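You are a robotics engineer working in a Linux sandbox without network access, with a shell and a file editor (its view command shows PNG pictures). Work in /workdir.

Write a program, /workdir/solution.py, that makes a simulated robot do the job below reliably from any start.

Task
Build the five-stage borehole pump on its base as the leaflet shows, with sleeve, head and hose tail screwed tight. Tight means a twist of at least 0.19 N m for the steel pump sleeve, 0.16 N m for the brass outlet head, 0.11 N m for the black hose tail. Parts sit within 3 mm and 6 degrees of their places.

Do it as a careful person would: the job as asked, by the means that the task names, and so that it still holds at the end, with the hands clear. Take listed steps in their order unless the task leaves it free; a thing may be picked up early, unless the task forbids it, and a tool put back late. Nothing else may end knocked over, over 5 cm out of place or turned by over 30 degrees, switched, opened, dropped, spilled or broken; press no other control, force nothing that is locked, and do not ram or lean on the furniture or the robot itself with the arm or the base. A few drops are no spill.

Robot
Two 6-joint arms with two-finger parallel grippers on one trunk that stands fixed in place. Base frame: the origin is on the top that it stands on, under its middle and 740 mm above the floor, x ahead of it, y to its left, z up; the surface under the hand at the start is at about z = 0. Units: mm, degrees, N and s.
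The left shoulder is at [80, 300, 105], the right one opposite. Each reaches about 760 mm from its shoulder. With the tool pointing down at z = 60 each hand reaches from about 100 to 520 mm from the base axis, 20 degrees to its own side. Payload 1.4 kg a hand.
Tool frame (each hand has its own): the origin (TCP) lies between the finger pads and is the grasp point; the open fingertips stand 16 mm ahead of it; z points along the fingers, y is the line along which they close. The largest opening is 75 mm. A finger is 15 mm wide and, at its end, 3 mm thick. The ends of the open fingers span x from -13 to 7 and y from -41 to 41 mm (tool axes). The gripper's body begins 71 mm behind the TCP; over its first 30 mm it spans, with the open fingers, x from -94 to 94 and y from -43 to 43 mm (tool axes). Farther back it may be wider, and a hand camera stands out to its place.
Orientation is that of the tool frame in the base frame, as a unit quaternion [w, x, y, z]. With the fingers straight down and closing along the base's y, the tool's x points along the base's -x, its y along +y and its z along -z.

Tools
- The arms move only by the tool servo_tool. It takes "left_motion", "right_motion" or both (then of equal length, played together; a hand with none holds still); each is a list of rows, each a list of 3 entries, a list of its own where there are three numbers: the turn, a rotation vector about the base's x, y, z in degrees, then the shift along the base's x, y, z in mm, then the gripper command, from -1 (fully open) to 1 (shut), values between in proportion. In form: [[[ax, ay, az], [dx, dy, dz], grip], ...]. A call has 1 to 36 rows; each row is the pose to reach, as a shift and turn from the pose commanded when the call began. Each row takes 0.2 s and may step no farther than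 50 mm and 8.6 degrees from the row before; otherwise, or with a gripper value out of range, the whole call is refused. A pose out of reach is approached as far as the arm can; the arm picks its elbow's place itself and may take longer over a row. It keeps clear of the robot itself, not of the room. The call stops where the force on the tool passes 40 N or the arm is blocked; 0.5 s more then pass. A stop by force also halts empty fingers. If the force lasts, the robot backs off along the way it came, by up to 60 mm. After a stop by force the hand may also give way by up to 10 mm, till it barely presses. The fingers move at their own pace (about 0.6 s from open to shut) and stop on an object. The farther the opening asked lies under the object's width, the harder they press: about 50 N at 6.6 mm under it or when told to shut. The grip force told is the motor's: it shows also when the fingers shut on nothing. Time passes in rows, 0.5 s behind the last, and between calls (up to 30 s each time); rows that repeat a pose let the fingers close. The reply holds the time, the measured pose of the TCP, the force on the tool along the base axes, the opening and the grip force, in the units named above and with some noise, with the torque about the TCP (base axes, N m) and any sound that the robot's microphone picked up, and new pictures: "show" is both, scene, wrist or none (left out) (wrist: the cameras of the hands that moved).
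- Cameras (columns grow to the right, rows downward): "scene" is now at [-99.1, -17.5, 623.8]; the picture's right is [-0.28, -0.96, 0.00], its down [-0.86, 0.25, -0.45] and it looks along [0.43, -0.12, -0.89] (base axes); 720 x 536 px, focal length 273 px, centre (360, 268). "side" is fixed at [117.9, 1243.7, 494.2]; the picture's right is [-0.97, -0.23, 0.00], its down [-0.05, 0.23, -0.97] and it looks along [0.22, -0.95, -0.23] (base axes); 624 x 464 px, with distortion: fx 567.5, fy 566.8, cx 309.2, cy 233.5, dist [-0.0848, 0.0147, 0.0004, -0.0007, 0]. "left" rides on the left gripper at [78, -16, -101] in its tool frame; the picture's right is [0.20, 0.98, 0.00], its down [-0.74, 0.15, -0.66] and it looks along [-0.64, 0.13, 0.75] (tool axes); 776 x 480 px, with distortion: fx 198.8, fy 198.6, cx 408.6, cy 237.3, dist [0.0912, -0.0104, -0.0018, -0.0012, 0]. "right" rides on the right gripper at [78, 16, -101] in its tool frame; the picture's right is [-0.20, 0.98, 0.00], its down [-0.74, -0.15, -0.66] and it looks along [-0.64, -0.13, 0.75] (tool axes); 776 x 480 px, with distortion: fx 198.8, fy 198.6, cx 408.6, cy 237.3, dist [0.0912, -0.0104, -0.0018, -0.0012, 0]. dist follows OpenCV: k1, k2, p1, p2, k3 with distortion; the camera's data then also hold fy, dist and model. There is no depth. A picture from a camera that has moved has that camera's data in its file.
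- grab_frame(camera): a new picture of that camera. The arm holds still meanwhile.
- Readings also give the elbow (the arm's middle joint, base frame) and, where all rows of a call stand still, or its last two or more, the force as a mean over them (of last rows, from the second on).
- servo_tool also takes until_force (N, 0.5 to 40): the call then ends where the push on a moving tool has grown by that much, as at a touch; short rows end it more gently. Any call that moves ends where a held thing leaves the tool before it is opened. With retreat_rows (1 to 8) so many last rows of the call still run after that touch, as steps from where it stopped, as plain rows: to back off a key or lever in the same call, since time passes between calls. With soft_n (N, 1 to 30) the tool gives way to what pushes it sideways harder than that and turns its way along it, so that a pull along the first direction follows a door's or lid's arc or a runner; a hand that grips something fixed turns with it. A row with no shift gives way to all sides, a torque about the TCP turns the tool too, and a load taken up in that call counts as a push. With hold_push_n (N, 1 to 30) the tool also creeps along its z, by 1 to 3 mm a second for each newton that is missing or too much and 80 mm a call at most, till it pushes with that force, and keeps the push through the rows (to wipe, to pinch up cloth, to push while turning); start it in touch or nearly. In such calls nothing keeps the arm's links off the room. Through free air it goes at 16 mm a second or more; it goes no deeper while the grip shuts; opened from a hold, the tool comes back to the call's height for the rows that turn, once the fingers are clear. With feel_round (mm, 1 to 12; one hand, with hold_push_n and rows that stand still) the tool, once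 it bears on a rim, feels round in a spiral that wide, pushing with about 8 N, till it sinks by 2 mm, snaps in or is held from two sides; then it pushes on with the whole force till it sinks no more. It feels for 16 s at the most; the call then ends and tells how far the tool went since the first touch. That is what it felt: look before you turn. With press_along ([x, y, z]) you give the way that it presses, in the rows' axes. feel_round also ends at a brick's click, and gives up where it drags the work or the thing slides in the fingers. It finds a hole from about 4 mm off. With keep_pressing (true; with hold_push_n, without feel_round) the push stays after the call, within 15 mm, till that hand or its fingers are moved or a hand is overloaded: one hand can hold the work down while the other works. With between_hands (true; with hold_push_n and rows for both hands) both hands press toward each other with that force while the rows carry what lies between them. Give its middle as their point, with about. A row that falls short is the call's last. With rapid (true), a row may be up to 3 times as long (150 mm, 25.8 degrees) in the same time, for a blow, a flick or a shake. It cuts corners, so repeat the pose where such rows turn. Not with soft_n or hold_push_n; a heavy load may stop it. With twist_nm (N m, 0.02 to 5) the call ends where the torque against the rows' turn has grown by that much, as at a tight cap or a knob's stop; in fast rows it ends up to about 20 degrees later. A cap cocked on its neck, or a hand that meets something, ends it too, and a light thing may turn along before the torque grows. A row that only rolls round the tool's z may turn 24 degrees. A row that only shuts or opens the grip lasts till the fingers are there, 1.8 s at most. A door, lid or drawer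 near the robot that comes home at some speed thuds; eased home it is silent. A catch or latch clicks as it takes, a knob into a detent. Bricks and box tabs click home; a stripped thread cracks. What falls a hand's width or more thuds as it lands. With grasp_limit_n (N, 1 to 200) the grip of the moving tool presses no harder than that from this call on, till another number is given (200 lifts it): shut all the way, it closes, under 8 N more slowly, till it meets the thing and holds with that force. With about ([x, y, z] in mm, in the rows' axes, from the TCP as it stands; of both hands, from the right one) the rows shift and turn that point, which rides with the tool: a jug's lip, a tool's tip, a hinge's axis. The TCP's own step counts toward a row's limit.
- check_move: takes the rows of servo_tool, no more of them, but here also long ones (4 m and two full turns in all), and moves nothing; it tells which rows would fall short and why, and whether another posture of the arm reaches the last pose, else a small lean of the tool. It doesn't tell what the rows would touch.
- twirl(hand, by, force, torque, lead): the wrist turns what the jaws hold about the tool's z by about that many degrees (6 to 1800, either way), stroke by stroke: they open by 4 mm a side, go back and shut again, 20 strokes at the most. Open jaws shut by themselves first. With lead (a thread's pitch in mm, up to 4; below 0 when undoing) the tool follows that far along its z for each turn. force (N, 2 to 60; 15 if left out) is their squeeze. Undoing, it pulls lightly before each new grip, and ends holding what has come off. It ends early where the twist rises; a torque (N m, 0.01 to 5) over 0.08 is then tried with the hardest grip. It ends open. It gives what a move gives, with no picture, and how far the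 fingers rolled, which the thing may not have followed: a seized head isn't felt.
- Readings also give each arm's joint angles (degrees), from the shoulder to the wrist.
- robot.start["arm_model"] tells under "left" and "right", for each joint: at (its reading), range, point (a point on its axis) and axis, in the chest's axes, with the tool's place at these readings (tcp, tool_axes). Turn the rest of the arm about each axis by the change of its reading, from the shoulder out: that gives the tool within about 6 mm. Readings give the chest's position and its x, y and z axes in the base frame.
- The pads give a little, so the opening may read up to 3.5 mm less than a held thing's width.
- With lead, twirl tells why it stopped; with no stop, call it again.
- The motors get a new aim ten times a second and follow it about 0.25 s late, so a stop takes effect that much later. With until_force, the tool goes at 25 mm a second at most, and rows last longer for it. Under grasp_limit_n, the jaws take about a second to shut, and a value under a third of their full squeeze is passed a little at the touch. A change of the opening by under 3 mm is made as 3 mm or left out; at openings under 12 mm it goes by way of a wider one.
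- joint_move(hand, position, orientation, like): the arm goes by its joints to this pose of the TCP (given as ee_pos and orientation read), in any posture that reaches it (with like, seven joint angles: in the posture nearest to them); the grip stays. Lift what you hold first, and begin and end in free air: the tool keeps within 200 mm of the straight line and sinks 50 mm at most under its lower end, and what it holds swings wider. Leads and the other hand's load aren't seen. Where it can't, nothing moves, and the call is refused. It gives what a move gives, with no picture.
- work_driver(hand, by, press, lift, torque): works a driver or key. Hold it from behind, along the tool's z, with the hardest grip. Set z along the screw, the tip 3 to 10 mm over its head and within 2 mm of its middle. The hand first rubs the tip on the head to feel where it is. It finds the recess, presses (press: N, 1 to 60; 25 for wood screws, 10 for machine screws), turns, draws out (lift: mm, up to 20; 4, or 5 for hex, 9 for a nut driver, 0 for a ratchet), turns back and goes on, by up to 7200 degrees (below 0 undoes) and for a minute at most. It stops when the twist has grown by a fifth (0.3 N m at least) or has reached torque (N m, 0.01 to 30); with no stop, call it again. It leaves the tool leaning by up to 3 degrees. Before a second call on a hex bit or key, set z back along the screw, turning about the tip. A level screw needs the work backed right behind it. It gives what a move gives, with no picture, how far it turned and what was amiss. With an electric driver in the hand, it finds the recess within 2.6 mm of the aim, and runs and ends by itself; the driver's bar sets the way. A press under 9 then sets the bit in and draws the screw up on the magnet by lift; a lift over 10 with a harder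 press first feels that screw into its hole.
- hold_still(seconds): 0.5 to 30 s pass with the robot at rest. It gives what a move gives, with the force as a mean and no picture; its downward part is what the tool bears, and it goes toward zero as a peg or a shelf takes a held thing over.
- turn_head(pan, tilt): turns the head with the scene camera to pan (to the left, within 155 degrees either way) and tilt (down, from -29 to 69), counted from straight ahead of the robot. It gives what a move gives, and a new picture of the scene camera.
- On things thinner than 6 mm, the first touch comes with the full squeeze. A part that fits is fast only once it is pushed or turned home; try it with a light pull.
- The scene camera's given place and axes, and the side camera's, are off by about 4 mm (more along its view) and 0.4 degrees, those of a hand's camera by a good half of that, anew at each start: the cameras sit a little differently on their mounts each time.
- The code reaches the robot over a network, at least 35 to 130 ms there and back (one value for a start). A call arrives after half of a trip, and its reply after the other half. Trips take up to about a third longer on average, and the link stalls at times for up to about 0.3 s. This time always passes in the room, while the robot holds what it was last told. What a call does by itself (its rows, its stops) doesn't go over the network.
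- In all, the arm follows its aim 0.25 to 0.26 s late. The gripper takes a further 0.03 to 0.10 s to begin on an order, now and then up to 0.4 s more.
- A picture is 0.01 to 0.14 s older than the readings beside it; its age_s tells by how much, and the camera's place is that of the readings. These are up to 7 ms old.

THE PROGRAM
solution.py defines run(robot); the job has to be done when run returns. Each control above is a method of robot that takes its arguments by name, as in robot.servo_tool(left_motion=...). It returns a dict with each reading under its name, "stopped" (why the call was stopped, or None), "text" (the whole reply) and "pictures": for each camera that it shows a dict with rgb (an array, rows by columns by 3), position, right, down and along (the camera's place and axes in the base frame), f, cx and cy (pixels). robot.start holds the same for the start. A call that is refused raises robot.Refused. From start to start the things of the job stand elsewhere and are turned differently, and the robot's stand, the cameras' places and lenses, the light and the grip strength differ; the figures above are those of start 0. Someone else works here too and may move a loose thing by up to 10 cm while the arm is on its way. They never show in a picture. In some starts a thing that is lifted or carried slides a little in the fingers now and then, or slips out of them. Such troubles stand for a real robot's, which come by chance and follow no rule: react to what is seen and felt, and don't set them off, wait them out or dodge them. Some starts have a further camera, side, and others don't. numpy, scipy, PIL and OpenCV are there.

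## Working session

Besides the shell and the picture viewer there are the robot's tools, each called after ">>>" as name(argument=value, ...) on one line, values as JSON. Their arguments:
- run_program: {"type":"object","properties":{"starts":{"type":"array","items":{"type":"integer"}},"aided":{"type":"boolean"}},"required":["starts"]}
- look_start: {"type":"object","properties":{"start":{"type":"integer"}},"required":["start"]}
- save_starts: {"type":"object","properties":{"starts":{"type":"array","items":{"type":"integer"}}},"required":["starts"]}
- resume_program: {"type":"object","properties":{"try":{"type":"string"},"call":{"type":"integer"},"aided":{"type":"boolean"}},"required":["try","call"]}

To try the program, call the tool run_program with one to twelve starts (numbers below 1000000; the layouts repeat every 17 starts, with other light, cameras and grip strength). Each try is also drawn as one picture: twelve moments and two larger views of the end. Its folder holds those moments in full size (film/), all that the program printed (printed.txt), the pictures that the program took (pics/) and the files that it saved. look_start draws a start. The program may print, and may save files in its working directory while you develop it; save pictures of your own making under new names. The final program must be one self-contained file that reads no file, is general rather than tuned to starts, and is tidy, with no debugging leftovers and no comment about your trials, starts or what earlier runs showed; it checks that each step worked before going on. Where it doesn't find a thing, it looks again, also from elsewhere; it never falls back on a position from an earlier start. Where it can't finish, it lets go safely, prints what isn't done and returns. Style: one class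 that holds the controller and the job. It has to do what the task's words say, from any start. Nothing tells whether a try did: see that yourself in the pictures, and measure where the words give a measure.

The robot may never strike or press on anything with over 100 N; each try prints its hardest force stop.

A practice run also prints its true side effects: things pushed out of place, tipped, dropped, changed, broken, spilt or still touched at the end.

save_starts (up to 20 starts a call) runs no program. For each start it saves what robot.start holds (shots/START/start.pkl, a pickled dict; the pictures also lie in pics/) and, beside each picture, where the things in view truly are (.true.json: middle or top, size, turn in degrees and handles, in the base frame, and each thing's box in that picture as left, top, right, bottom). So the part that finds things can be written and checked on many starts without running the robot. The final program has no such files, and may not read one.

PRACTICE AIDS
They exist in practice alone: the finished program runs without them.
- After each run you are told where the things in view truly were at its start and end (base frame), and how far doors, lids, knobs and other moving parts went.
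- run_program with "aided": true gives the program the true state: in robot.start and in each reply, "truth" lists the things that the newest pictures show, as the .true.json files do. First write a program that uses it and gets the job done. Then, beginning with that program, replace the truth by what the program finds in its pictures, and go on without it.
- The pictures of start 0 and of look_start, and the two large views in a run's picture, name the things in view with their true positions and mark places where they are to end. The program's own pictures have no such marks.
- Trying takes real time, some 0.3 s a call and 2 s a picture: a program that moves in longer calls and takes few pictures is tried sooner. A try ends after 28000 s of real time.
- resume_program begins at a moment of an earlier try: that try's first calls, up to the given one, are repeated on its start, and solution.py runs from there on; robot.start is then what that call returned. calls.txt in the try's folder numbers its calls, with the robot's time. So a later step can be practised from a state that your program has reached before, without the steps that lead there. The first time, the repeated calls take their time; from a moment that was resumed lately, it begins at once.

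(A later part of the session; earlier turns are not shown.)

```bash
cd /workdir; for s in 4 0; do echo "--- $s"; sed -n '/kept 11/,$p' runs/022_start$s/out.txt | awk '!/stroke/ || ++n%3==1 || n>9&&n<17' | cut -c1-135 ; done; for s in 3 15; do echo "--- $s"; tail -12 runs/022_start$s/out.txt | cut -c1-150; done
```

```text
--- 4
[438 809s] kept 11
[441 818s] == pick sleeve left 60 25 [400.  30.] up 1.51
[448 834s] kept 12held
[455 842s]   sight False [-2.5 -3.1 -3.5] held [56.3  0.  38.3] -61.0
[458 848s]   sight True [-2.  -5.5 -3.3] held [56.3  0.  38. ] -61.0
[459 854s]   enter True rim 177.3 l [ -0.5  -1.5 162.7] tilt [ 0.2 -0. ] F [ 2.5 -1.2 -1.9] [0.03 0.05 0.02] o 59.7
[463 861s]   lower True 65.5 l [ 0.1 -2.3 66.4] tilt [-0.6  0.3] F [-0.5 -0.7  0.4] [-0.09  0.19  0.05] o 59.7
[467 865s] seated [-0.56  1.59  8.85 -1.41  1.41 -0.  ]
[467 865s] TRUE [('slee', [370.0, -120.0], [67.0, 194.0], -91.0, 0)]
[467 865s] kept 12
[476 890s]   stroke 0.28 sq 15 tw 0.08 [ 2.  -7.5 64.2]
[491 928s]   stroke 1.11 sq 15 tw 0.06 [ 0.1 -6.2 63.3]
[506 967s]   stroke 1.94 sq 15 tw 0.09 [ 1.1 -6.7 62.7]
[521 1006s]   stroke 2.78 sq 15 tw 0.10 [ 1.9 -7.4 61.7]
[526 1019s]   stroke 3.06 sq 15 tw 0.38 [  4.3 -10.2  60.9]
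[531 1032s]   stroke 3.33 sq 15 tw 0.25 [  6.2 -10.2  63.2]
[536 1045s]   stroke 3.61 sq 17 tw 0.11 [  9.2 -12.4  63.2]
[541 1058s]   stroke 3.89 sq 20 tw 0.21 [  8.8 -11.8  62.6]
[546 1071s]   stroke 4.17 sq 20 tw 0.43 [  8.4 -12.2  62.2]
[551 1084s]   stroke 4.44 sq 20 tw 0.35 [ 12.1 -12.5  64. ]
[553 1088s] screwed True
[553 1088s] kept 12s
[555 1092s] == pick head right 44 19 [ 450. -317.] up 1.59
[562 1103s] kept 13held
[569 1113s]   sight True [-1.6  1.5 -1.5] held [28.6  0.  34.1] -44.1
[572 1115s]   sight True [-1.6  2.5 -2.4] held [28.1  0.  34. ] -44.5
[573 1118s]   enter True rim 187.5 r [  1.2  -0.2 184.7] tilt [-1.  -0.3] F [0.6 1.9 0.3] [-0.19  0.11 -0.09] o 33.3
[573 1118s]   lower True 184.5 r [  1.2  -0.2 184.7] tilt [-1.  -0.3] F [0.6 1.9 0.3] [-0.19  0.11 -0.09] o 33.3
[573 1118s] mouth r [  1.2  -0.2 184.7] tilt [-1.  -0.3] F [0.6 1.9 0.3] [-0.19  0.11 -0.09] o 33.3
[574 1118s] TRUE [('head', [370.0, -120.0], [186.0, 224.0], 56.0, 0)]
[576 1126s] started r [  1.1  -0.2 184.2] tilt [-0.6  0.1] F [-2.9 -0.8 -4.4] [ 0.22 -0.14  0.1 ] o 33.3
[577 1126s] TRUE [('head', [370.0, -120.0], [186.0, 224.0], 22.0, 0)]
[581 1130s] seated [-0.18  0.46 -0.24 -0.24  0.51  0.  ]
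[581 1130s] TRUE [('head', [370.0, -120.0], [186.0, 224.0], 22.0, 0)]
[581 1130s] kept 13
[603 1178s]   stroke 0.83 sq 22 tw 0.07 [  1.4  -3.7 185.1] ([370.0, -120.0], [185.0, 223.0], 84.0, 0)
[621 1218s]   stroke 1.67 sq 22 tw 0.06 [  1.   -2.7 182.6] ([370.0, -120.0], [183.0, 221.0], 147.0, 0)
[639 1256s]   stroke 2.50 sq 22 tw 0.07 [  1.2  -3.8 181.4] ([370.0, -120.0], [182.0, 220.0], -152.0, 0)
[657 1295s]   stroke 3.33 sq 22 tw 0.15 [  3.2  -4.6 182. ] ([370.0, -120.0], [182.0, 220.0], 70.0, 0)
   STOPPED 672 stopped in row 14 (right hand): the held thing left the tool; the commanded pose is now the measured one
[672 1332s] GLIDE FAILED
[675 1335s]   stroke 4.17 sq 33 tw 0.01 [  2.1   0.3 193. ] ([370.0, -120.0], [182.0, 220.0], 56.0, 0)
   STOPPED 684 stopped in row 14 (right hand): the held thing left the tool; the commanded pose is now the measured one
[684 1358s] GLIDE FAILED
   STOPPED 690 stopped in row 14 (right hand): the held thing left the tool; the commanded pose is now the measured one
[690 1370s] GLIDE FAILED
[693 1373s]   stroke 5.00 sq 51 tw 0.00 [  8.4   8.2 197.2] ([370.0, -120.0], [182.0, 220.0], 56.0, 0)
   STOPPED 696 stopped in row 9 (right hand): the held thing left the tool; the commanded pose is now the measured one
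[696 1381s] GLIDE FAILED
[701 1388s] screwed False
[701 1388s] kept 13s
real 1602 cpu 239
--- 0
[417 721s] kept 11
[420 730s] == pick sleeve left 70 38 [239. -15.] 20 1.58
[429 749s] kept 12held
[436 761s]   sight False [-2.7 -2.3 -2.9] held [59.3 -0.  31.5] -70.1
[439 767s]   sight True [-2.6 -4.2 -2.5] held [59.5  0.  31.2] -70.5
[442 772s]   sight True [-2.7 -4.8 -2.7] held [59.5  0.  31.2] -70.3
[445 777s]   sight True [-2.7 -4.4 -2.2] held [59.5 -0.  31.3] -70.3
[446 783s]   enter True rim 177.3 l [ -1.3  -0.8 163.2] tilt [ 0.2 -0.2] F [ 1.4  0.  -2.1] [-0.01  0.05  0.  ] o 59.6
[450 790s]   lower True 65.5 l [ 0.2 -3.  65.3] tilt [-1.1  0.1] F [-8.2 -0.7  4.6] [-0.    0.31  0.03] o 59.6
[454 794s] seated [ 6.92  6.64  7.78 -0.44  0.29  0.  ]
[454 794s] TRUE [('slee', [370.0, -20.0], [67.0, 194.0], 134.0, 0)]
[454 794s] kept 12
[463 819s]   stroke 0.28 sq 15 tw 0.07 [ 1.4 -6.1 64.1]
[478 858s]   stroke 1.11 sq 15 tw 0.07 [ 4.  -6.  63.5]
[493 896s]   stroke 1.94 sq 15 tw 0.10 [ 3.6 -5.3 63.4]
[508 935s]   stroke 2.78 sq 15 tw 0.07 [ 4.5 -6.5 62.2]
[513 948s]   stroke 3.06 sq 15 tw 0.19 [10.  -8.9 61.4]
[518 961s]   stroke 3.33 sq 15 tw 0.24 [13.  -9.8 63.9]
[523 974s]   stroke 3.61 sq 17 tw 0.24 [ 9.4 -8.9 62.1]
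[528 987s]   stroke 3.89 sq 20 tw 0.18 [14.4 -8.  63.3]
[533 1000s]   stroke 4.17 sq 23 tw 0.24 [16.5 -9.2 63.7]
[538 1013s]   stroke 4.44 sq 23 tw 0.41 [15.2 -6.5 63.3]
[550 1043s] screwed True
[550 1043s] kept 12s
[552 1047s] == pick head left 44 25 [470.  61.] up 1.53
[560 1060s] kept 13held
[567 1068s]   sight True [-0.6 -2.  -1.4] held [27.3  0.  33.6] -44.9
[570 1071s]   sight True [-1.7 -4.  -2.1] held [26.3  0.  34.3] -45.2
[573 1073s]   sight True [-2.  -4.4 -2.2] held [26.3  0.  34.4] -45.3
[576 1075s]   sight True [-2.1 -4.5 -1.7] held [26.3  0.  34.4] -45.1
[580 1079s]   sight True [-2.3 -4.1 -1.9] held [26.4  0.  34.3] -45.3
[583 1081s]   sight True [-1.9 -3.3 -2.3] held [26.3  0.  34.3] -45.4
[586 1083s]   sight True [-1.9 -3.4 -2.4] held [26.5  0.  34.1] -45.5
[590 1087s]   sight True [-1.9 -3.9 -0.9] held [29.1  0.  40.3] -45.1
[593 1089s]   sight False [-1.8 -3.5 -1. ] held [29.1  0.  40.3] -45.1
[594 1092s]   enter True rim 187.5 l [ -1.    0.3 182.9] tilt [-0.5  0. ] F [ 1.8 -0.1 -1. ] [0.02 0.04 0.02] o 33.0
[594 1092s]   lower True 184.5 l [ -1.    0.3 182.9] tilt [-0.5  0. ] F [ 1.8 -0.1 -1. ] [0.02 0.04 0.02] o 33.0
[594 1092s] mouth l [ -1.    0.3 182.9] tilt [-0.5  0. ] F [ 1.8 -0.1 -1. ] [0.02 0.04 0.02] o 33.0
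[595 1092s] TRUE [('head', [369.0, -19.0], [181.0, 236.0], -93.0, 12)]
[597 1101s] started l [  0.5   0.1 181.8] tilt [0.5 1. ] F [-1.6 -1.6 -4.1] [ 0.04  0.   -0.01] o 33.0
[598 1101s] TRUE [('head', [372.0, -18.0], [186.0, 231.0], -122.0, 5)]
[602 1105s] seated [-0.19 -0.76 -0.34 -0.11  0.62 -0.  ]
[602 1105s] TRUE [('head', [370.0, -20.0], [186.0, 224.0], -124.0, 0)]
[602 1105s] kept 13
[612 1128s]   stroke 0.28 sq 22 tw 0.08 [  5.4  -7.1 185.4] ([370.0, -20.0], [186.0, 224.0], 134.0, 0)
[630 1167s]   stroke 1.11 sq 22 tw 0.07 [  5.5  -8.  185.2] ([370.0, -20.0], [184.0, 222.0], -167.0, 0)
[648 1206s]   stroke 1.94 sq 22 tw 0.09 [  5.4  -5.8 184.5] ([370.0, -20.0], [183.0, 221.0], -110.0, 0)
[666 1246s]   stroke 2.78 sq 22 tw 0.03 [  6.1  -7.2 182.2] ([370.0, -20.0], [182.0, 220.0], -52.0, 0)
   STOPPED 675 stopped in row 12 (right hand): the held thing left the tool; the commanded pose is now the measured one
[675 1269s] GLIDE FAILED
   STOPPED 681 stopped in row 13 (right hand): the held thing left the tool; the commanded pose is now the measured one
[681 1283s] GLIDE FAILED
[684 1286s]   stroke 3.61 sq 25 tw -0.01 [ 11.9   0.6 199.7] ([370.0, -20.0], [182.0, 220.0], -124.0, 0)
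   STOPPED 687 stopped in row 5 (right hand): the held thing left the tool; the commanded pose is now the measured one
[687 1294s] GLIDE FAILED
   STOPPED 693 stopped in row 9 (right hand): the held thing left the tool; the commanded pose is now the measured one
[693 1309s] GLIDE FAILED
   STOPPED 699 stopped in row 12 (right hand): the held thing left the tool; the commanded pose is now the measured one
[699 1322s] GLIDE FAILED
[702 1325s]   stroke 4.44 sq 38 tw -0.01 [ 12.8   5.1 193.2] ([370.0, -20.0], [182.0, 220.0], -124.0, 0)
   STOPPED 705 stopped in row 7 (right hand): the held thing left the tool; the commanded pose is now the measured one
[705 1334s] GLIDE FAILED
   STOPPED 711 stopped in row 10 (right hand): the held thing left the tool; the commanded pose is now the measured one
[711 1349s] GLIDE FAILED
   STOPPED 717 stopped in row 7 (right hand): the held thing left the tool; the commanded pose is now the measured one
[717 1361s] GLIDE FAILED
[720 1364s]   stroke 5.28 sq 59 tw -0.01 [  2.6  14.2 192.3] ([370.0, -20.0], [182.0, 220.0], -124.0, 0)
[722 1368s] screwed False
[722 1368s] kept 13s
real 1641 cpu 237
--- 3
[491 927s]   stroke 3.06 sq 15 tw 0.10 [ 9.4 -7.8 62.5]
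[496 941s]   stroke 3.33 sq 15 tw 0.16 [10.7 -9.2 62.1]
[501 954s]   stroke 3.61 sq 17 tw 0.14 [10.8 -8.5 62.5]
[506 967s]   stroke 3.89 sq 20 tw 0.12 [ 13.4 -11.5  62.5]
[511 981s]   stroke 4.17 sq 23 tw 0.19 [10.5 -9.1 62.9]
[516 994s]   stroke 4.44 sq 26 tw 0.24 [12.8 -8.6 65.9]
[521 1008s]   stroke 4.72 sq 26 tw 0.33 [16.6 -7.1 69.3]
[526 1021s]   stroke 5.00 sq 26 tw 0.32 [14.7 -8.9 65.4]
[531 1034s]   stroke 5.28 sq 30 tw 0.30 [ 14.4 -10.2  64.9]
[533 1038s] screwed False
[533 1038s] kept 12s
real 1262 cpu 201
--- 15
[380 699s]   sight True [-2.8  2.1 -2.2] held [13.2  0.  23.4] -40.3
[383 703s]   sight True [-1.   1.1 -1.4] held [13.1  0.  23.4] -39.9
[384 708s]   enter True rim 177.3 r [  0.2   1.7 165.9] tilt [-0.5  0.1] F [1.  0.6 1.3] [ 0.04 -0.01  0.01] o 15.7
[388 716s]   lower True 146.4 r [ -0.1   1.  147.3] tilt [-1.2 -0. ] F [ 0.1 -0.3  3.3] [0.04 0.07 0.  ] o 15.7
[392 719s] seated [-0.65  0.6   0.81 -0.35 -0.71  0.  ]
[392 719s] TRUE [('impe', [370.0, -220.0], [148.0, 167.0], 91.0, 0)]
[392 719s] kept 9
[395 730s] == pick diffuser right 5 42 [ 153. -453.] up 1.53
[402 745s] TROUBLE there is no room to set it down
[403 745s] TRUE [('diff', [371.0, -219.0], [129.0, 148.0], 180.0, 0)]
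[403 745s] kept stop
real 1116 cpu 349
```

```bash
cd /workdir; wc -l dev/src/*.py dev/*.py; cat dev/mk.sh
```

```text
   233 dev/src/a_geometry.py
   277 dev/src/b_vision.py
   155 dev/src/c_arm.py
   751 dev/src/d_job.py
    25 dev/ba.py
    22 dev/dbg.py
    47 dev/dims.py
    29 dev/e1.py
    35 dev/e2.py
    29 dev/e3.py
    23 dev/e4.py
    32 dev/e5.py
    30 dev/kin.py
    26 dev/lib0.py
    14 dev/lst.py
    15 dev/mont.py
    33 dev/show.py
  1416 dev/sol.py
     3 dev/stack.py
    18 dev/t1.py
    22 dev/t10.py
    21 dev/t11.py
    30 dev/t12.py
    38 dev/t13.py
     6 dev/t14.py
     8 dev/t15.py
    16 dev/t16.py
    45 dev/t17.py
    11 dev/t18.py
     8 dev/t19.py
     8 dev/t2.py
    13 dev/t20.py
    22 dev/t21.py
    11 dev/t22.py
    10 dev/t23.py
    15 dev/t24.py
    12 dev/t25.py
    17 dev/t26.py
    18 dev/t27.py
    35 dev/t28.py
    15 dev/t29.py
    26 dev/t3.py
    26 dev/t30.py
     6 dev/t31.py
    15 dev/t4.py
    22 dev/t5.py
    18 dev/t6.py
    10 dev/t7.py
    11 dev/t8.py
    25 dev/t9.py
    85 dev/trail.py
     9 dev/trk.py
   375 dev/vis.py
    27 dev/x1.py
    19 dev/x10.py
    19 dev/x11.py
    35 dev/x2.py
    34 dev/x3.py
    13 dev/x4.py
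    31 dev/x5.py
    20 dev/x6.py
    33 dev/x7.py
    18 dev/x8.py
    11 dev/x9.py
  4482 total
#!/bin/sh
# mk.sh [final | dev | EXPERIMENT.py]
cd /workdir/dev
cat src/a_*.py src/b_*.py src/c_*.py src/d_*.py > sol.py
case "$1" in
 final) cp sol.py ../solution.py;;
 dev) cat sol.py trail.py > ../solution.py;;
 "") ;;
 *) cat sol.py trail.py $1 > ../solution.py;;
esac
python3 -m py_compile sol.py ../solution.py
```

```bash
cd /workdir; cat dev/src/a_geometry.py dev/src/c_arm.py
```

```text
"""Builds the five-stage borehole pump with two arms, by model-based vision and gentle pushes."""
from functools import lru_cache
from types import SimpleNamespace

import cv2
import numpy as np
from scipy.optimize import least_squares
from scipy.spatial import cKDTree
from scipy.spatial.transform import Rotation

# ---------------------------------------------------------------- frames (mm, degrees)

UP = np.array([0.0, 0.0, 1.0])
inv = np.linalg.inv
norm = np.linalg.norm


def unit(vector):
    return vector / np.maximum(norm(vector, axis=-1, keepdims=True), 1e-9)


def rot(degrees):
    return cv2.Rodrigues(np.radians(np.asarray(degrees, float)))[0]


def rotvec(matrix):
    return np.degrees(Rotation.from_matrix(matrix[:3, :3]).as_rotvec())


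def pose(place=(0, 0, 0), axes=np.eye(3)):
    frame = np.eye(4)
    frame[:3, :3], frame[:3, 3] = axes, place
    return frame


def spun(degrees):
    return pose(axes=rot(UP * degrees))


def apply(frame, points):
    return np.asarray(points) @ frame[:3, :3].T + frame[:3, 3]


def nudged(frame, step):
    return pose(frame[:3, 3] + step[:3], rot(step[3:]) @ frame[:3, :3])


def offset(frame, start):
    """The shift and turn that nudge start onto frame."""
    return np.r_[frame[:3, 3] - start[:3, 3], rotvec(frame[:3, :3] @ start[:3, :3].T)]


def bearing(vector):
    return np.degrees(np.arctan2(vector[1], vector[0]))


def heading(degrees):
    return rot(UP * degrees)[:, 0]


def leaning(pitch):
    """Tool axes with the fingers down, tipped toward x by pitch."""
    return rot([0, -pitch, 0]) @ np.diag([-1.0, 1, -1])


def box(xs, ys, zs):
    return np.array([(x, y, z) for x in xs for y in ys for z in zs], float)


# ---------------------------------------------------------------- the parts

# Sections of the turned parts: radius, height, and whether that corner shows as an edge
# (1: always, 0: where it forms the silhouette, -1: never).
PROFILES = {
    "base": ((0, 7.6, 0), (40, 7.6, 0), (40, 21.5, 0), (32, 21.6, 1), (32, 30.9, 1), (26, 30.9, 0),
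             (26, 57.7, 0), (26.6, 57.7, 1), (26.6, 68.5, 0), (26.5, 70.4, 1), (0, 70.4, 0)),
    "shaft": ((0, 0, 0), (5.6, 0, 0), (5.6, 92.6, 0), (3.95, 94.6, 0), (3.95, 106.9, 1), (0, 106.9, 0)),
    "strainer": ((28.4, 0, 0), (30, 0, 1), (30, 30, 1), (28.2, 30, 1)),
    "impeller": ((5.8, 0, 0), (20, 0.8, 0), (21, 0.8, 1), (21, 8.4, 1), (10.9, 8.4, 1), (10.9, 4, 0), (8.4, 4, 0),
                 (8.4, 17.4, 1), (6.8, 18.8, 0), (5.5, 18.8, 0)),
    "diffuser": ((24.7, 0, 0), (27, 0, 1), (27, 17.5, 1), (25.4, 19, 0), (23.4, 19, 0), (23.4, 17, 0),
                 (11.5, 17, 0), (11.5, 19, 0), (9, 19, 1), (9, 12.7, 0), (24.5, 12.7, 0)),
    "spider": ((22.3, 0, -1), (27, 0, 1), (27, 10.7, 0), (26, 11.9, 0), (22, 11.9, 1)),
    "sleeve": ((28, 0, 1), (30, 0, 1), (30, 127, 1), (28, 127, 1)),
    "head": ((8, 0, 0), (27.2, 0, 1), (27.2, 9.7, 0), (30, 9.7, 1), (30, 18.9, 1), (21.1, 27, 1), (16.7, 27, 0),
             (16.7, 37, 0), (15.7, 38, 0), (14.3, 38, 1), (14.3, 27, 0), (8, 27, 0)),
    "valve": ((0, 0, 0), (12, 0, 0), (12.9, 3.7, 1), (12.8, 5.7, 0), (5.9, 5.7, 0), (5.9, 24.6, 0), (4.6, 26, 0),
              (0, 26, 0)),
    "tail": ((17, 0, 0), (20.5, 0, 1), (20.5, 13, 0), (18.9, 16.4, 0), (9.9, 20, 0), (11.7, 22.4, -1), (10.5, 30, 0),
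             (11.7, 30, -1), (10.2, 37.8, 0), (11.6, 37.8, -1), (9.9, 46, 0), (7.4, 46, 0), (7.4, 14, 0), (17, 11, 0)),
}

# Brightness, redness and yellowness against the bench's wood: lowest, highest, share of the outline.
COLOURS = {
    "strainer": ((-1.0, -0.15, -0.18), (0.4, -0.03, -0.05), 0.55),
    "impeller": ((-2, 0.27, 0.3), (1, 0.8, 2.2), 0.8),
    "diffuser": ((-0.8, -0.25, -0.29), (0.25, -0.13, -0.17), 0.75),
    "spider": ((0.2, -0.2, -0.2), (1, -0.07, -0.06), 0.45),
    "sleeve": ((-0.7, -0.19, -0.21), (0.9, -0.04, -0.05), 0.65),
    "head": ((-1.1, -0.1, 0.2), (0.8, 0.22, 1.2), 0.75),
    "valve": ((-1.2, 0.55, -0.12), (0.3, 1.4, 0.25), 0.7),
    "tail": ((-1.8, -0.2, -0.25), (-0.55, -0.04, -0.08), 0.75),
    "wood": ((-0.6, -0.04, -0.04), (0.35, 0.04, 0.04), 1),
}

WEIGHTS = {"strainer": 0.5, "sleeve": 2.5, "head": 2.0}  # N

SHAFT_FOOT = 70.4
SHAFT_TOP = 177.3
BARE_BASE = (("base", 0), ("shaft", SHAFT_FOOT))


def height(kind):
    return max(z for _, z, _ in PROFILES[kind])


def radius(kind):
    return max(r for r, _, _ in PROFILES[kind])


def middle(kind, frame):
    return apply(frame, UP * height(kind) / 2)


def resting(kind, spot, lie):
    """A part's frame on the bench. lie is "up", "down", or the bearing of its axis when on its side."""
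    if lie == "up":
        return pose((*spot[:2], 0))
    if lie == "down":
        return pose((*spot[:2], height(kind)), rot([180, 0, 0]))
    return pose((*spot[:2], radius(kind)), rot(UP * lie) @ rot([0, 90, 0])) @ pose(-UP * height(kind) / 2)


def rims(kind, frame):
    turn = np.linspace(0, 2 * np.pi, 24, endpoint=False)
    return apply(frame, [np.c_[r * np.cos(turn), r * np.sin(turn), 0 * turn + z] for r, z, _ in PROFILES[kind]])


@lru_cache(None)
def section(kind):
    """The part's section as a mask of 0.1 mm cells, a little shrunk."""
    corners = np.array(PROFILES[kind])[:, :2]
    grid = np.zeros((int(height(kind) * 10) + 41, int(radius(kind) * 10) + 21), np.uint8)
    cv2.fillPoly(grid, [np.round(corners * 10 + [0, 20]).astype(np.int32)], 1)
    return cv2.erode(grid, np.ones((5, 5), np.uint8))


def covered(kind, points, eye):
    """Which of the points the part hides from the eye, all in the part's frame."""
    grid = section(kind)
    ray = unit(eye - points)
    half = np.array([grid.shape[1], grid.shape[1], grid.shape[0] / 2]) / 10
    slabs = (np.array([-half, half])[:, None] + UP * (half[2] - 2) - points) / np.where(abs(ray) < 1e-6, 1e-6, ray)
    near = np.maximum(slabs.min(0).max(1), 0)
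    far = np.minimum(slabs.max(0).min(1), norm(eye - points, axis=1))
    steps = (near[:, None] + (far - near)[:, None] * np.linspace(0, 1, 80) ** 1.3).astype(np.float32)
    x, y, z = (10 * points.T).astype(np.float32)[..., None] + steps * (10 * ray.T).astype(np.float32)[..., None]
    return cv2.remap(grid, np.sqrt(x * x + y * y), z + 20, cv2.INTER_NEAREST).any(1) & (far > near)


def strokes(corners, spacing):
    """Points along a polyline, each followed by its tangent."""
    corners, rows = np.array(corners, float), []
    for first, last in zip(corners, corners[1:]):
        count = max(1, int(norm(last - first) / spacing))
        share = (np.arange(count)[:, None] + 0.5) / count
        rows.append(np.c_[first + share * (last - first), unit(last - first) + 0 * share])
    return np.vstack(rows)


def circle(centre, size, spacing, start=0.0):
    turn = start + np.linspace(0, 2 * np.pi, max(8, int(2 * np.pi * size / spacing)), endpoint=False)
    out = np.c_[np.cos(turn), np.sin(turn), 0 * turn]
    return np.c_[centre + size * out, np.cross(UP, out)]


def outline(kind, eye, spacing):
    """Points and tangents of a part's rims and flanks, as seen from the eye."""
    profile, rows = PROFILES[kind], []
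    toward, away = np.arctan2(eye[1], eye[0]), max(np.hypot(eye[0], eye[1]), 1e-6)
    for (r, z, shows), (r2, z2, _) in zip(profile, profile[1:]):
        grazing = (r + (r2 - r) * (eye[2] - z) / (z2 - z)) / away if z2 - z > 2.5 and r > 0 else 2
        for side in (-1, 1) if abs(grazing) < 1 else ():
            out = heading(np.degrees(toward + side * np.arccos(grazing)))
            rows.append(strokes([out * r + UP * z, out * r2 + UP * z2], spacing))
    corners = np.array(profile)[:, :2]
    for (r, z, shows), before, after in zip(profile, np.roll(corners, 1, 0), np.roll(corners, -1, 0)):
        (dr, dz), (dr2, dz2) = (r, z) - before, after - (r, z)
        if shows > 0 or shows == 0 and r > 0 and dr * dz2 > dz * dr2:
            ring = circle(UP * z, r, spacing, toward)
            out, up = ring[:, :2] @ eye[:2] / r - r, eye[2] - z
            rows.append(ring if shows else ring[(out * dz - up * dr) * (out * dz2 - up * dr2) < 0])
    if kind == "base":
        rows += plate_outline(eye, spacing)
    return np.vstack(rows)


def plate_outline(eye, spacing):
    """The base's square plate with its label and four washers."""
    label = [(-52, 37.2, 7.5), (-44.5, 37.2, 7.5), (-44.5, -37.2, 7.5), (-52, -37.2, 7.5)]
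    rows = [strokes(label + label[:1], spacing)]
    square = np.array([(1, 1, 0), (-1, 1, 0), (-1, -1, 0), (1, -1, 0)])
    for first, last in zip(square, np.roll(square, -1, 0)):
        level = UP * (0 if (first + last) @ eye / 2 > 57.5 else 7.5)
        rows.append(strokes([first * 57.5 + level, last * 57.5 + level], spacing))
        centre = first * 48 + UP * 8
        washer = circle(centre, 7.05, spacing)
        rows.append(washer[(washer[:, :2] - centre[:2]) @ unit((eye - centre)[:2]) > -2])
    return rows


def shape(shown, hiding=()):
    """An edge model of parts on one axis, each given as (kind, height of its foot)."""
    return SimpleNamespace(shown=tuple(shown), hiding=tuple(shown) + tuple(hiding), fixed=None)


def lone(kind):
    return shape([(kind, 0)])


def edges(model, view, frame):
    """The model's visible edge points and their tangents, in its own frame."""
    if model.fixed is not None:
        return model.fixed
    eye = apply(inv(frame), view.frame[:3, 3])
    spacing = 2 * norm(eye) / view.focal[0]
    rows = np.vstack([outline(kind, eye - UP * z, spacing) + [0, 0, z, 0, 0, 0] for kind, z in model.shown])
    seen = np.ones(len(rows), bool)
    for kind, z in model.hiding:
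        seen &= ~covered(kind, rows[:, :3] - UP * z, eye - UP * z)
    return rows[seen]


# ---------------------------------------------------------------- the arms

FRICTION_LAG = np.array([0.36, 0.06, 0.97, 1.08, 0.75, 0.64])  # degrees that each unloaded joint trails its command
STIFFNESS = np.radians([80, 80, 80, 10, 10, 10]) * 1000  # N mm a degree
PARKED = np.array([-15.0, -45, 100, 55, 90, 0])
PAD = np.array([1.0, 0, 8])  # where the pads take hold, in the tool frame
FULL_OPENING = 75.0

# A finger's outline as the hand's camera sees it: x, thickness, z.
FINGER_EDGE = np.array([(-30.7, 0.6, -16), (-15.2, -0.2, 2.1), (-3.9, -0.2, 14.2), (5.9, 0, 14.7),
                        (6.9, 2.3, 14.3), (7.05, 7.1, -12.8), (7.2, 12.05, -25.3)])
FINGER_KNEE = np.vstack([box([7.2], [0, 7.2], [-13]), box([-31], [0, 7.2], [-16])])
FINGER_BLOCKS = (np.vstack([box([7, -4], [0, 2.5], [14.7]), box([-15], [0], [2]), FINGER_KNEE]),
                 np.vstack([FINGER_KNEE, box([7.5, -45], [0, 24], [-50]), box([7.5, -94], [0, 24], [-62])]))
BODY_BLOCKS = (box([-94, -48, -2], [-68, -23, 23, 68], [-62, -100]), box([-74, -14], [-30, 30], [-100, -150, -200]))


def make_arm(name, start):
    model = start["arm_model"][name]
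    chest = pose(start["chest position"], Rotation.from_matrix(np.transpose(start["chest axes"])).as_matrix())
    real = norm(model["axis"], axis=1) > 0.5
    tool = pose(model["tcp"], Rotation.from_matrix(np.transpose(model["tool_axes"])).as_matrix())
    arm = SimpleNamespace(name=name, real=real, zero=np.array(model["at"])[real], tool=chest @ tool,
                          limits=np.array(model["range"])[real], points=apply(chest, np.array(model["point"])[real]),
                          axes=unit(np.array(model["axis"])[real]) @ chest[:3, :3].T,
                          offsets=np.zeros(6), shift=np.zeros(3), sights=[],
                          local=np.zeros(3), grip=-1.0, held=None)
    read_arm(arm, start)
    arm.aim = arm.joints.copy()
    arm.mount = inv(chain(arm, arm.joints)[0]) @ make_view(start["pictures"][name]).frame
    return arm


def read_arm(arm, reply):
    """Takes the joint angles from the tool's pose, which is told more finely than they are."""
    angles = np.array(reply[arm.name + "_joint angles"])[arm.real]
    axes = Rotation.from_quat(np.roll(reply[arm.name + "_orientation"], -1)).as_matrix()
    exact = solve(arm, pose(reply[arm.name + "_ee_pos"], axes), angles)
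    arm.joints = angles if exact is None or abs(exact - angles).max() > 1 else exact
    arm.opening = reply[arm.name + "_opening"]
    arm.force, arm.moment = np.array(reply[arm.name + "_force"]), np.array(reply[arm.name + "_moment"])


def chain(arm, joints):
    """The tool's frame, and each joint's place and axis, by the arm's own model."""
    frame, places, axes = np.eye(4), [], []
    for point, axis, turn in zip(arm.points, arm.axes, joints - arm.zero):
        places.append(frame[:3, :3] @ point + frame[:3, 3])
        axes.append(frame[:3, :3] @ axis)
        turned = rot(axis * turn)
        frame = frame @ pose(point - turned @ point, turned)
    return frame @ arm.tool, np.array(places), np.array(axes)


def solve(arm, target, joints):
    for _ in range(20):
        tool, places, axes = chain(arm, joints)
        error = np.r_[target[:3, 3] - tool[:3, 3], 200 * cv2.Rodrigues(target[:3, :3] @ tool[:3, :3].T)[0][:, 0]]
        if norm(error) < 0.03:
            return joints
        slopes = np.c_[np.cross(axes, tool[:3, 3] - places), 200 * axes].T
        step = np.degrees(np.linalg.solve(slopes.T @ slopes + 25 * np.eye(6), slopes.T @ error))
        joints = joints + step * min(1, 30 / abs(step).max())
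    return None


def tool_at(arm, joints=None):
    """Where the tool truly is at these readings."""
    return pose(arm.shift + arm.local) @ chain(arm, (arm.joints if joints is None else joints) + arm.offsets)[0]


def joints_for(arm, target, near=None, margin=4.0):
    """The readings at which the tool is truly at the target, or None if it is out of reach."""
    if near is None:
        wrist = apply(target, (-44, 0, -166)) - arm.points[0]
        if not 60 < norm(wrist[:2]) < 600:
            return None
        near = np.array([bearing(wrist) * np.sign(arm.axes[0][2]), 10, 100, 30, 90, 0])
    joints = solve(arm, pose(-arm.shift - arm.local) @ target, near + arm.offsets)
    if joints is None:
        return None
    joints = joints - arm.offsets
    inside = (joints > arm.limits[:, 0] + margin).all() and (joints < arm.limits[:, 1] - margin).all()
    return joints if inside and joints[2] > 20 + margin else None


def command_for(arm, joints, sense, push=0.0):
    """The command that leaves the joints here, after moving in that sense, with the tool pushing down by push (N)."""
    tool, places, axes = chain(arm, joints)
    lag = FRICTION_LAG + [0, 0.003 * norm((places[4] - places[1])[:2]), 0, 0, 0, 0]
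    weight = WEIGHTS.get(arm.held.kind, 0) if arm.held else 0
    return joints + lag * sense + np.cross(axes, tool[:3, 3] - places)[:, 2] * (weight - push) / STIFFNESS


def calibrate(arm):
    """Fits the joints' offsets to where the hand's camera was found to be."""
    def misfit(guess):
        arm.offsets, arm.shift = guess[:6], np.r_[guess[6:], 0]
        errors = [root @ offset(seen, tool_at(arm, joints) @ arm.mount @ anchor)
                  for joints, anchor, seen, root in arm.sights]
        return np.r_[np.concatenate(errors), guess / [1.5, 1.5, 1.5, 4, 4, 4, 10, 10]]

    misfit(least_squares(misfit, np.r_[arm.offsets, arm.shift[:2]], loss="soft_l1", f_scale=2).x)


def hand_blocks(arm, opening):
    """Convex blocks that make up the hand, in the tool frame; the camera and its stalk come last."""
    fingers = [block * [1, side, 1] + [0, side * opening / 2, 0] for block in FINGER_BLOCKS for side in (-1, 1)]
    camera = apply(arm.mount, box([-14, 14], [-14, 14], [-32, 4]))
    stalk = np.vstack([apply(arm.mount, box([-6, 6], [-6, 6], [-20])), box([-20], [-8, 8], [-135, -115])])
    return fingers + list(BODY_BLOCKS) + [camera, stalk]


def link_blocks(arm):
    """Blocks round the arm's foot and links, in the base frame."""
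    places = chain(arm, arm.joints + arm.offsets)[1] + arm.shift
    ball = 48 * unit(box([-1, 0, 1], [-1, 0, 1], [-1, 0, 1]))
    foot = places[0] * [1, 1, 0]
    links = [np.vstack([first + ball, last + ball]) for first, last in zip(places, places[1:])]
    return links + [foot + box([-42, 42], [-105, 105], [0, 20])]


def arm_points(arm, joints, opening):
    """Points on the hand, on what it holds and on the links."""
    tool, places, _ = chain(arm, joints + arm.offsets)
    points = [apply(tool, hand_points(arm, opening))]
    spine = [*np.linspace(places[2], places[3], 4), places[4]]
    points += [place + 45 * np.vstack([np.eye(3), -np.eye(3)]) for place in spine]
    if arm.held:
        points.append(rims(arm.held.kind, tool @ arm.held.frame)[:, ::3].reshape(-1, 3))
    return np.vstack(points) + arm.shift


def filled(block):
    """The block's corners and points between them."""
    return np.vstack([block[:, None] * share + block * (1 - share) for share in (0, 0.25, 0.5)]).reshape(-1, 3)


@lru_cache(None)
def sparse(corners):
    points = filled(np.reshape(corners, (-1, 3)))
    return np.vstack([np.reshape(corners, (-1, 3)), points[np.unique(points // 22, axis=0, return_index=True)[1]]])


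def hand_points(arm, opening):
    return np.vstack([sparse(tuple(block.ravel())) for block in hand_blocks(arm, round(opening))])


def clearance(points, posts):
    """The least gap between the points and upright posts, given as x, y, radius, top."""
    beside = norm(points[:, None, :2] - posts[:, :2], axis=2) - posts[:, 2]
    above = points[:, 2:] - posts[:, 3]
    return np.where((beside > 0) & (above > 0), np.hypot(beside, above), np.maximum(beside, above)).min()
```

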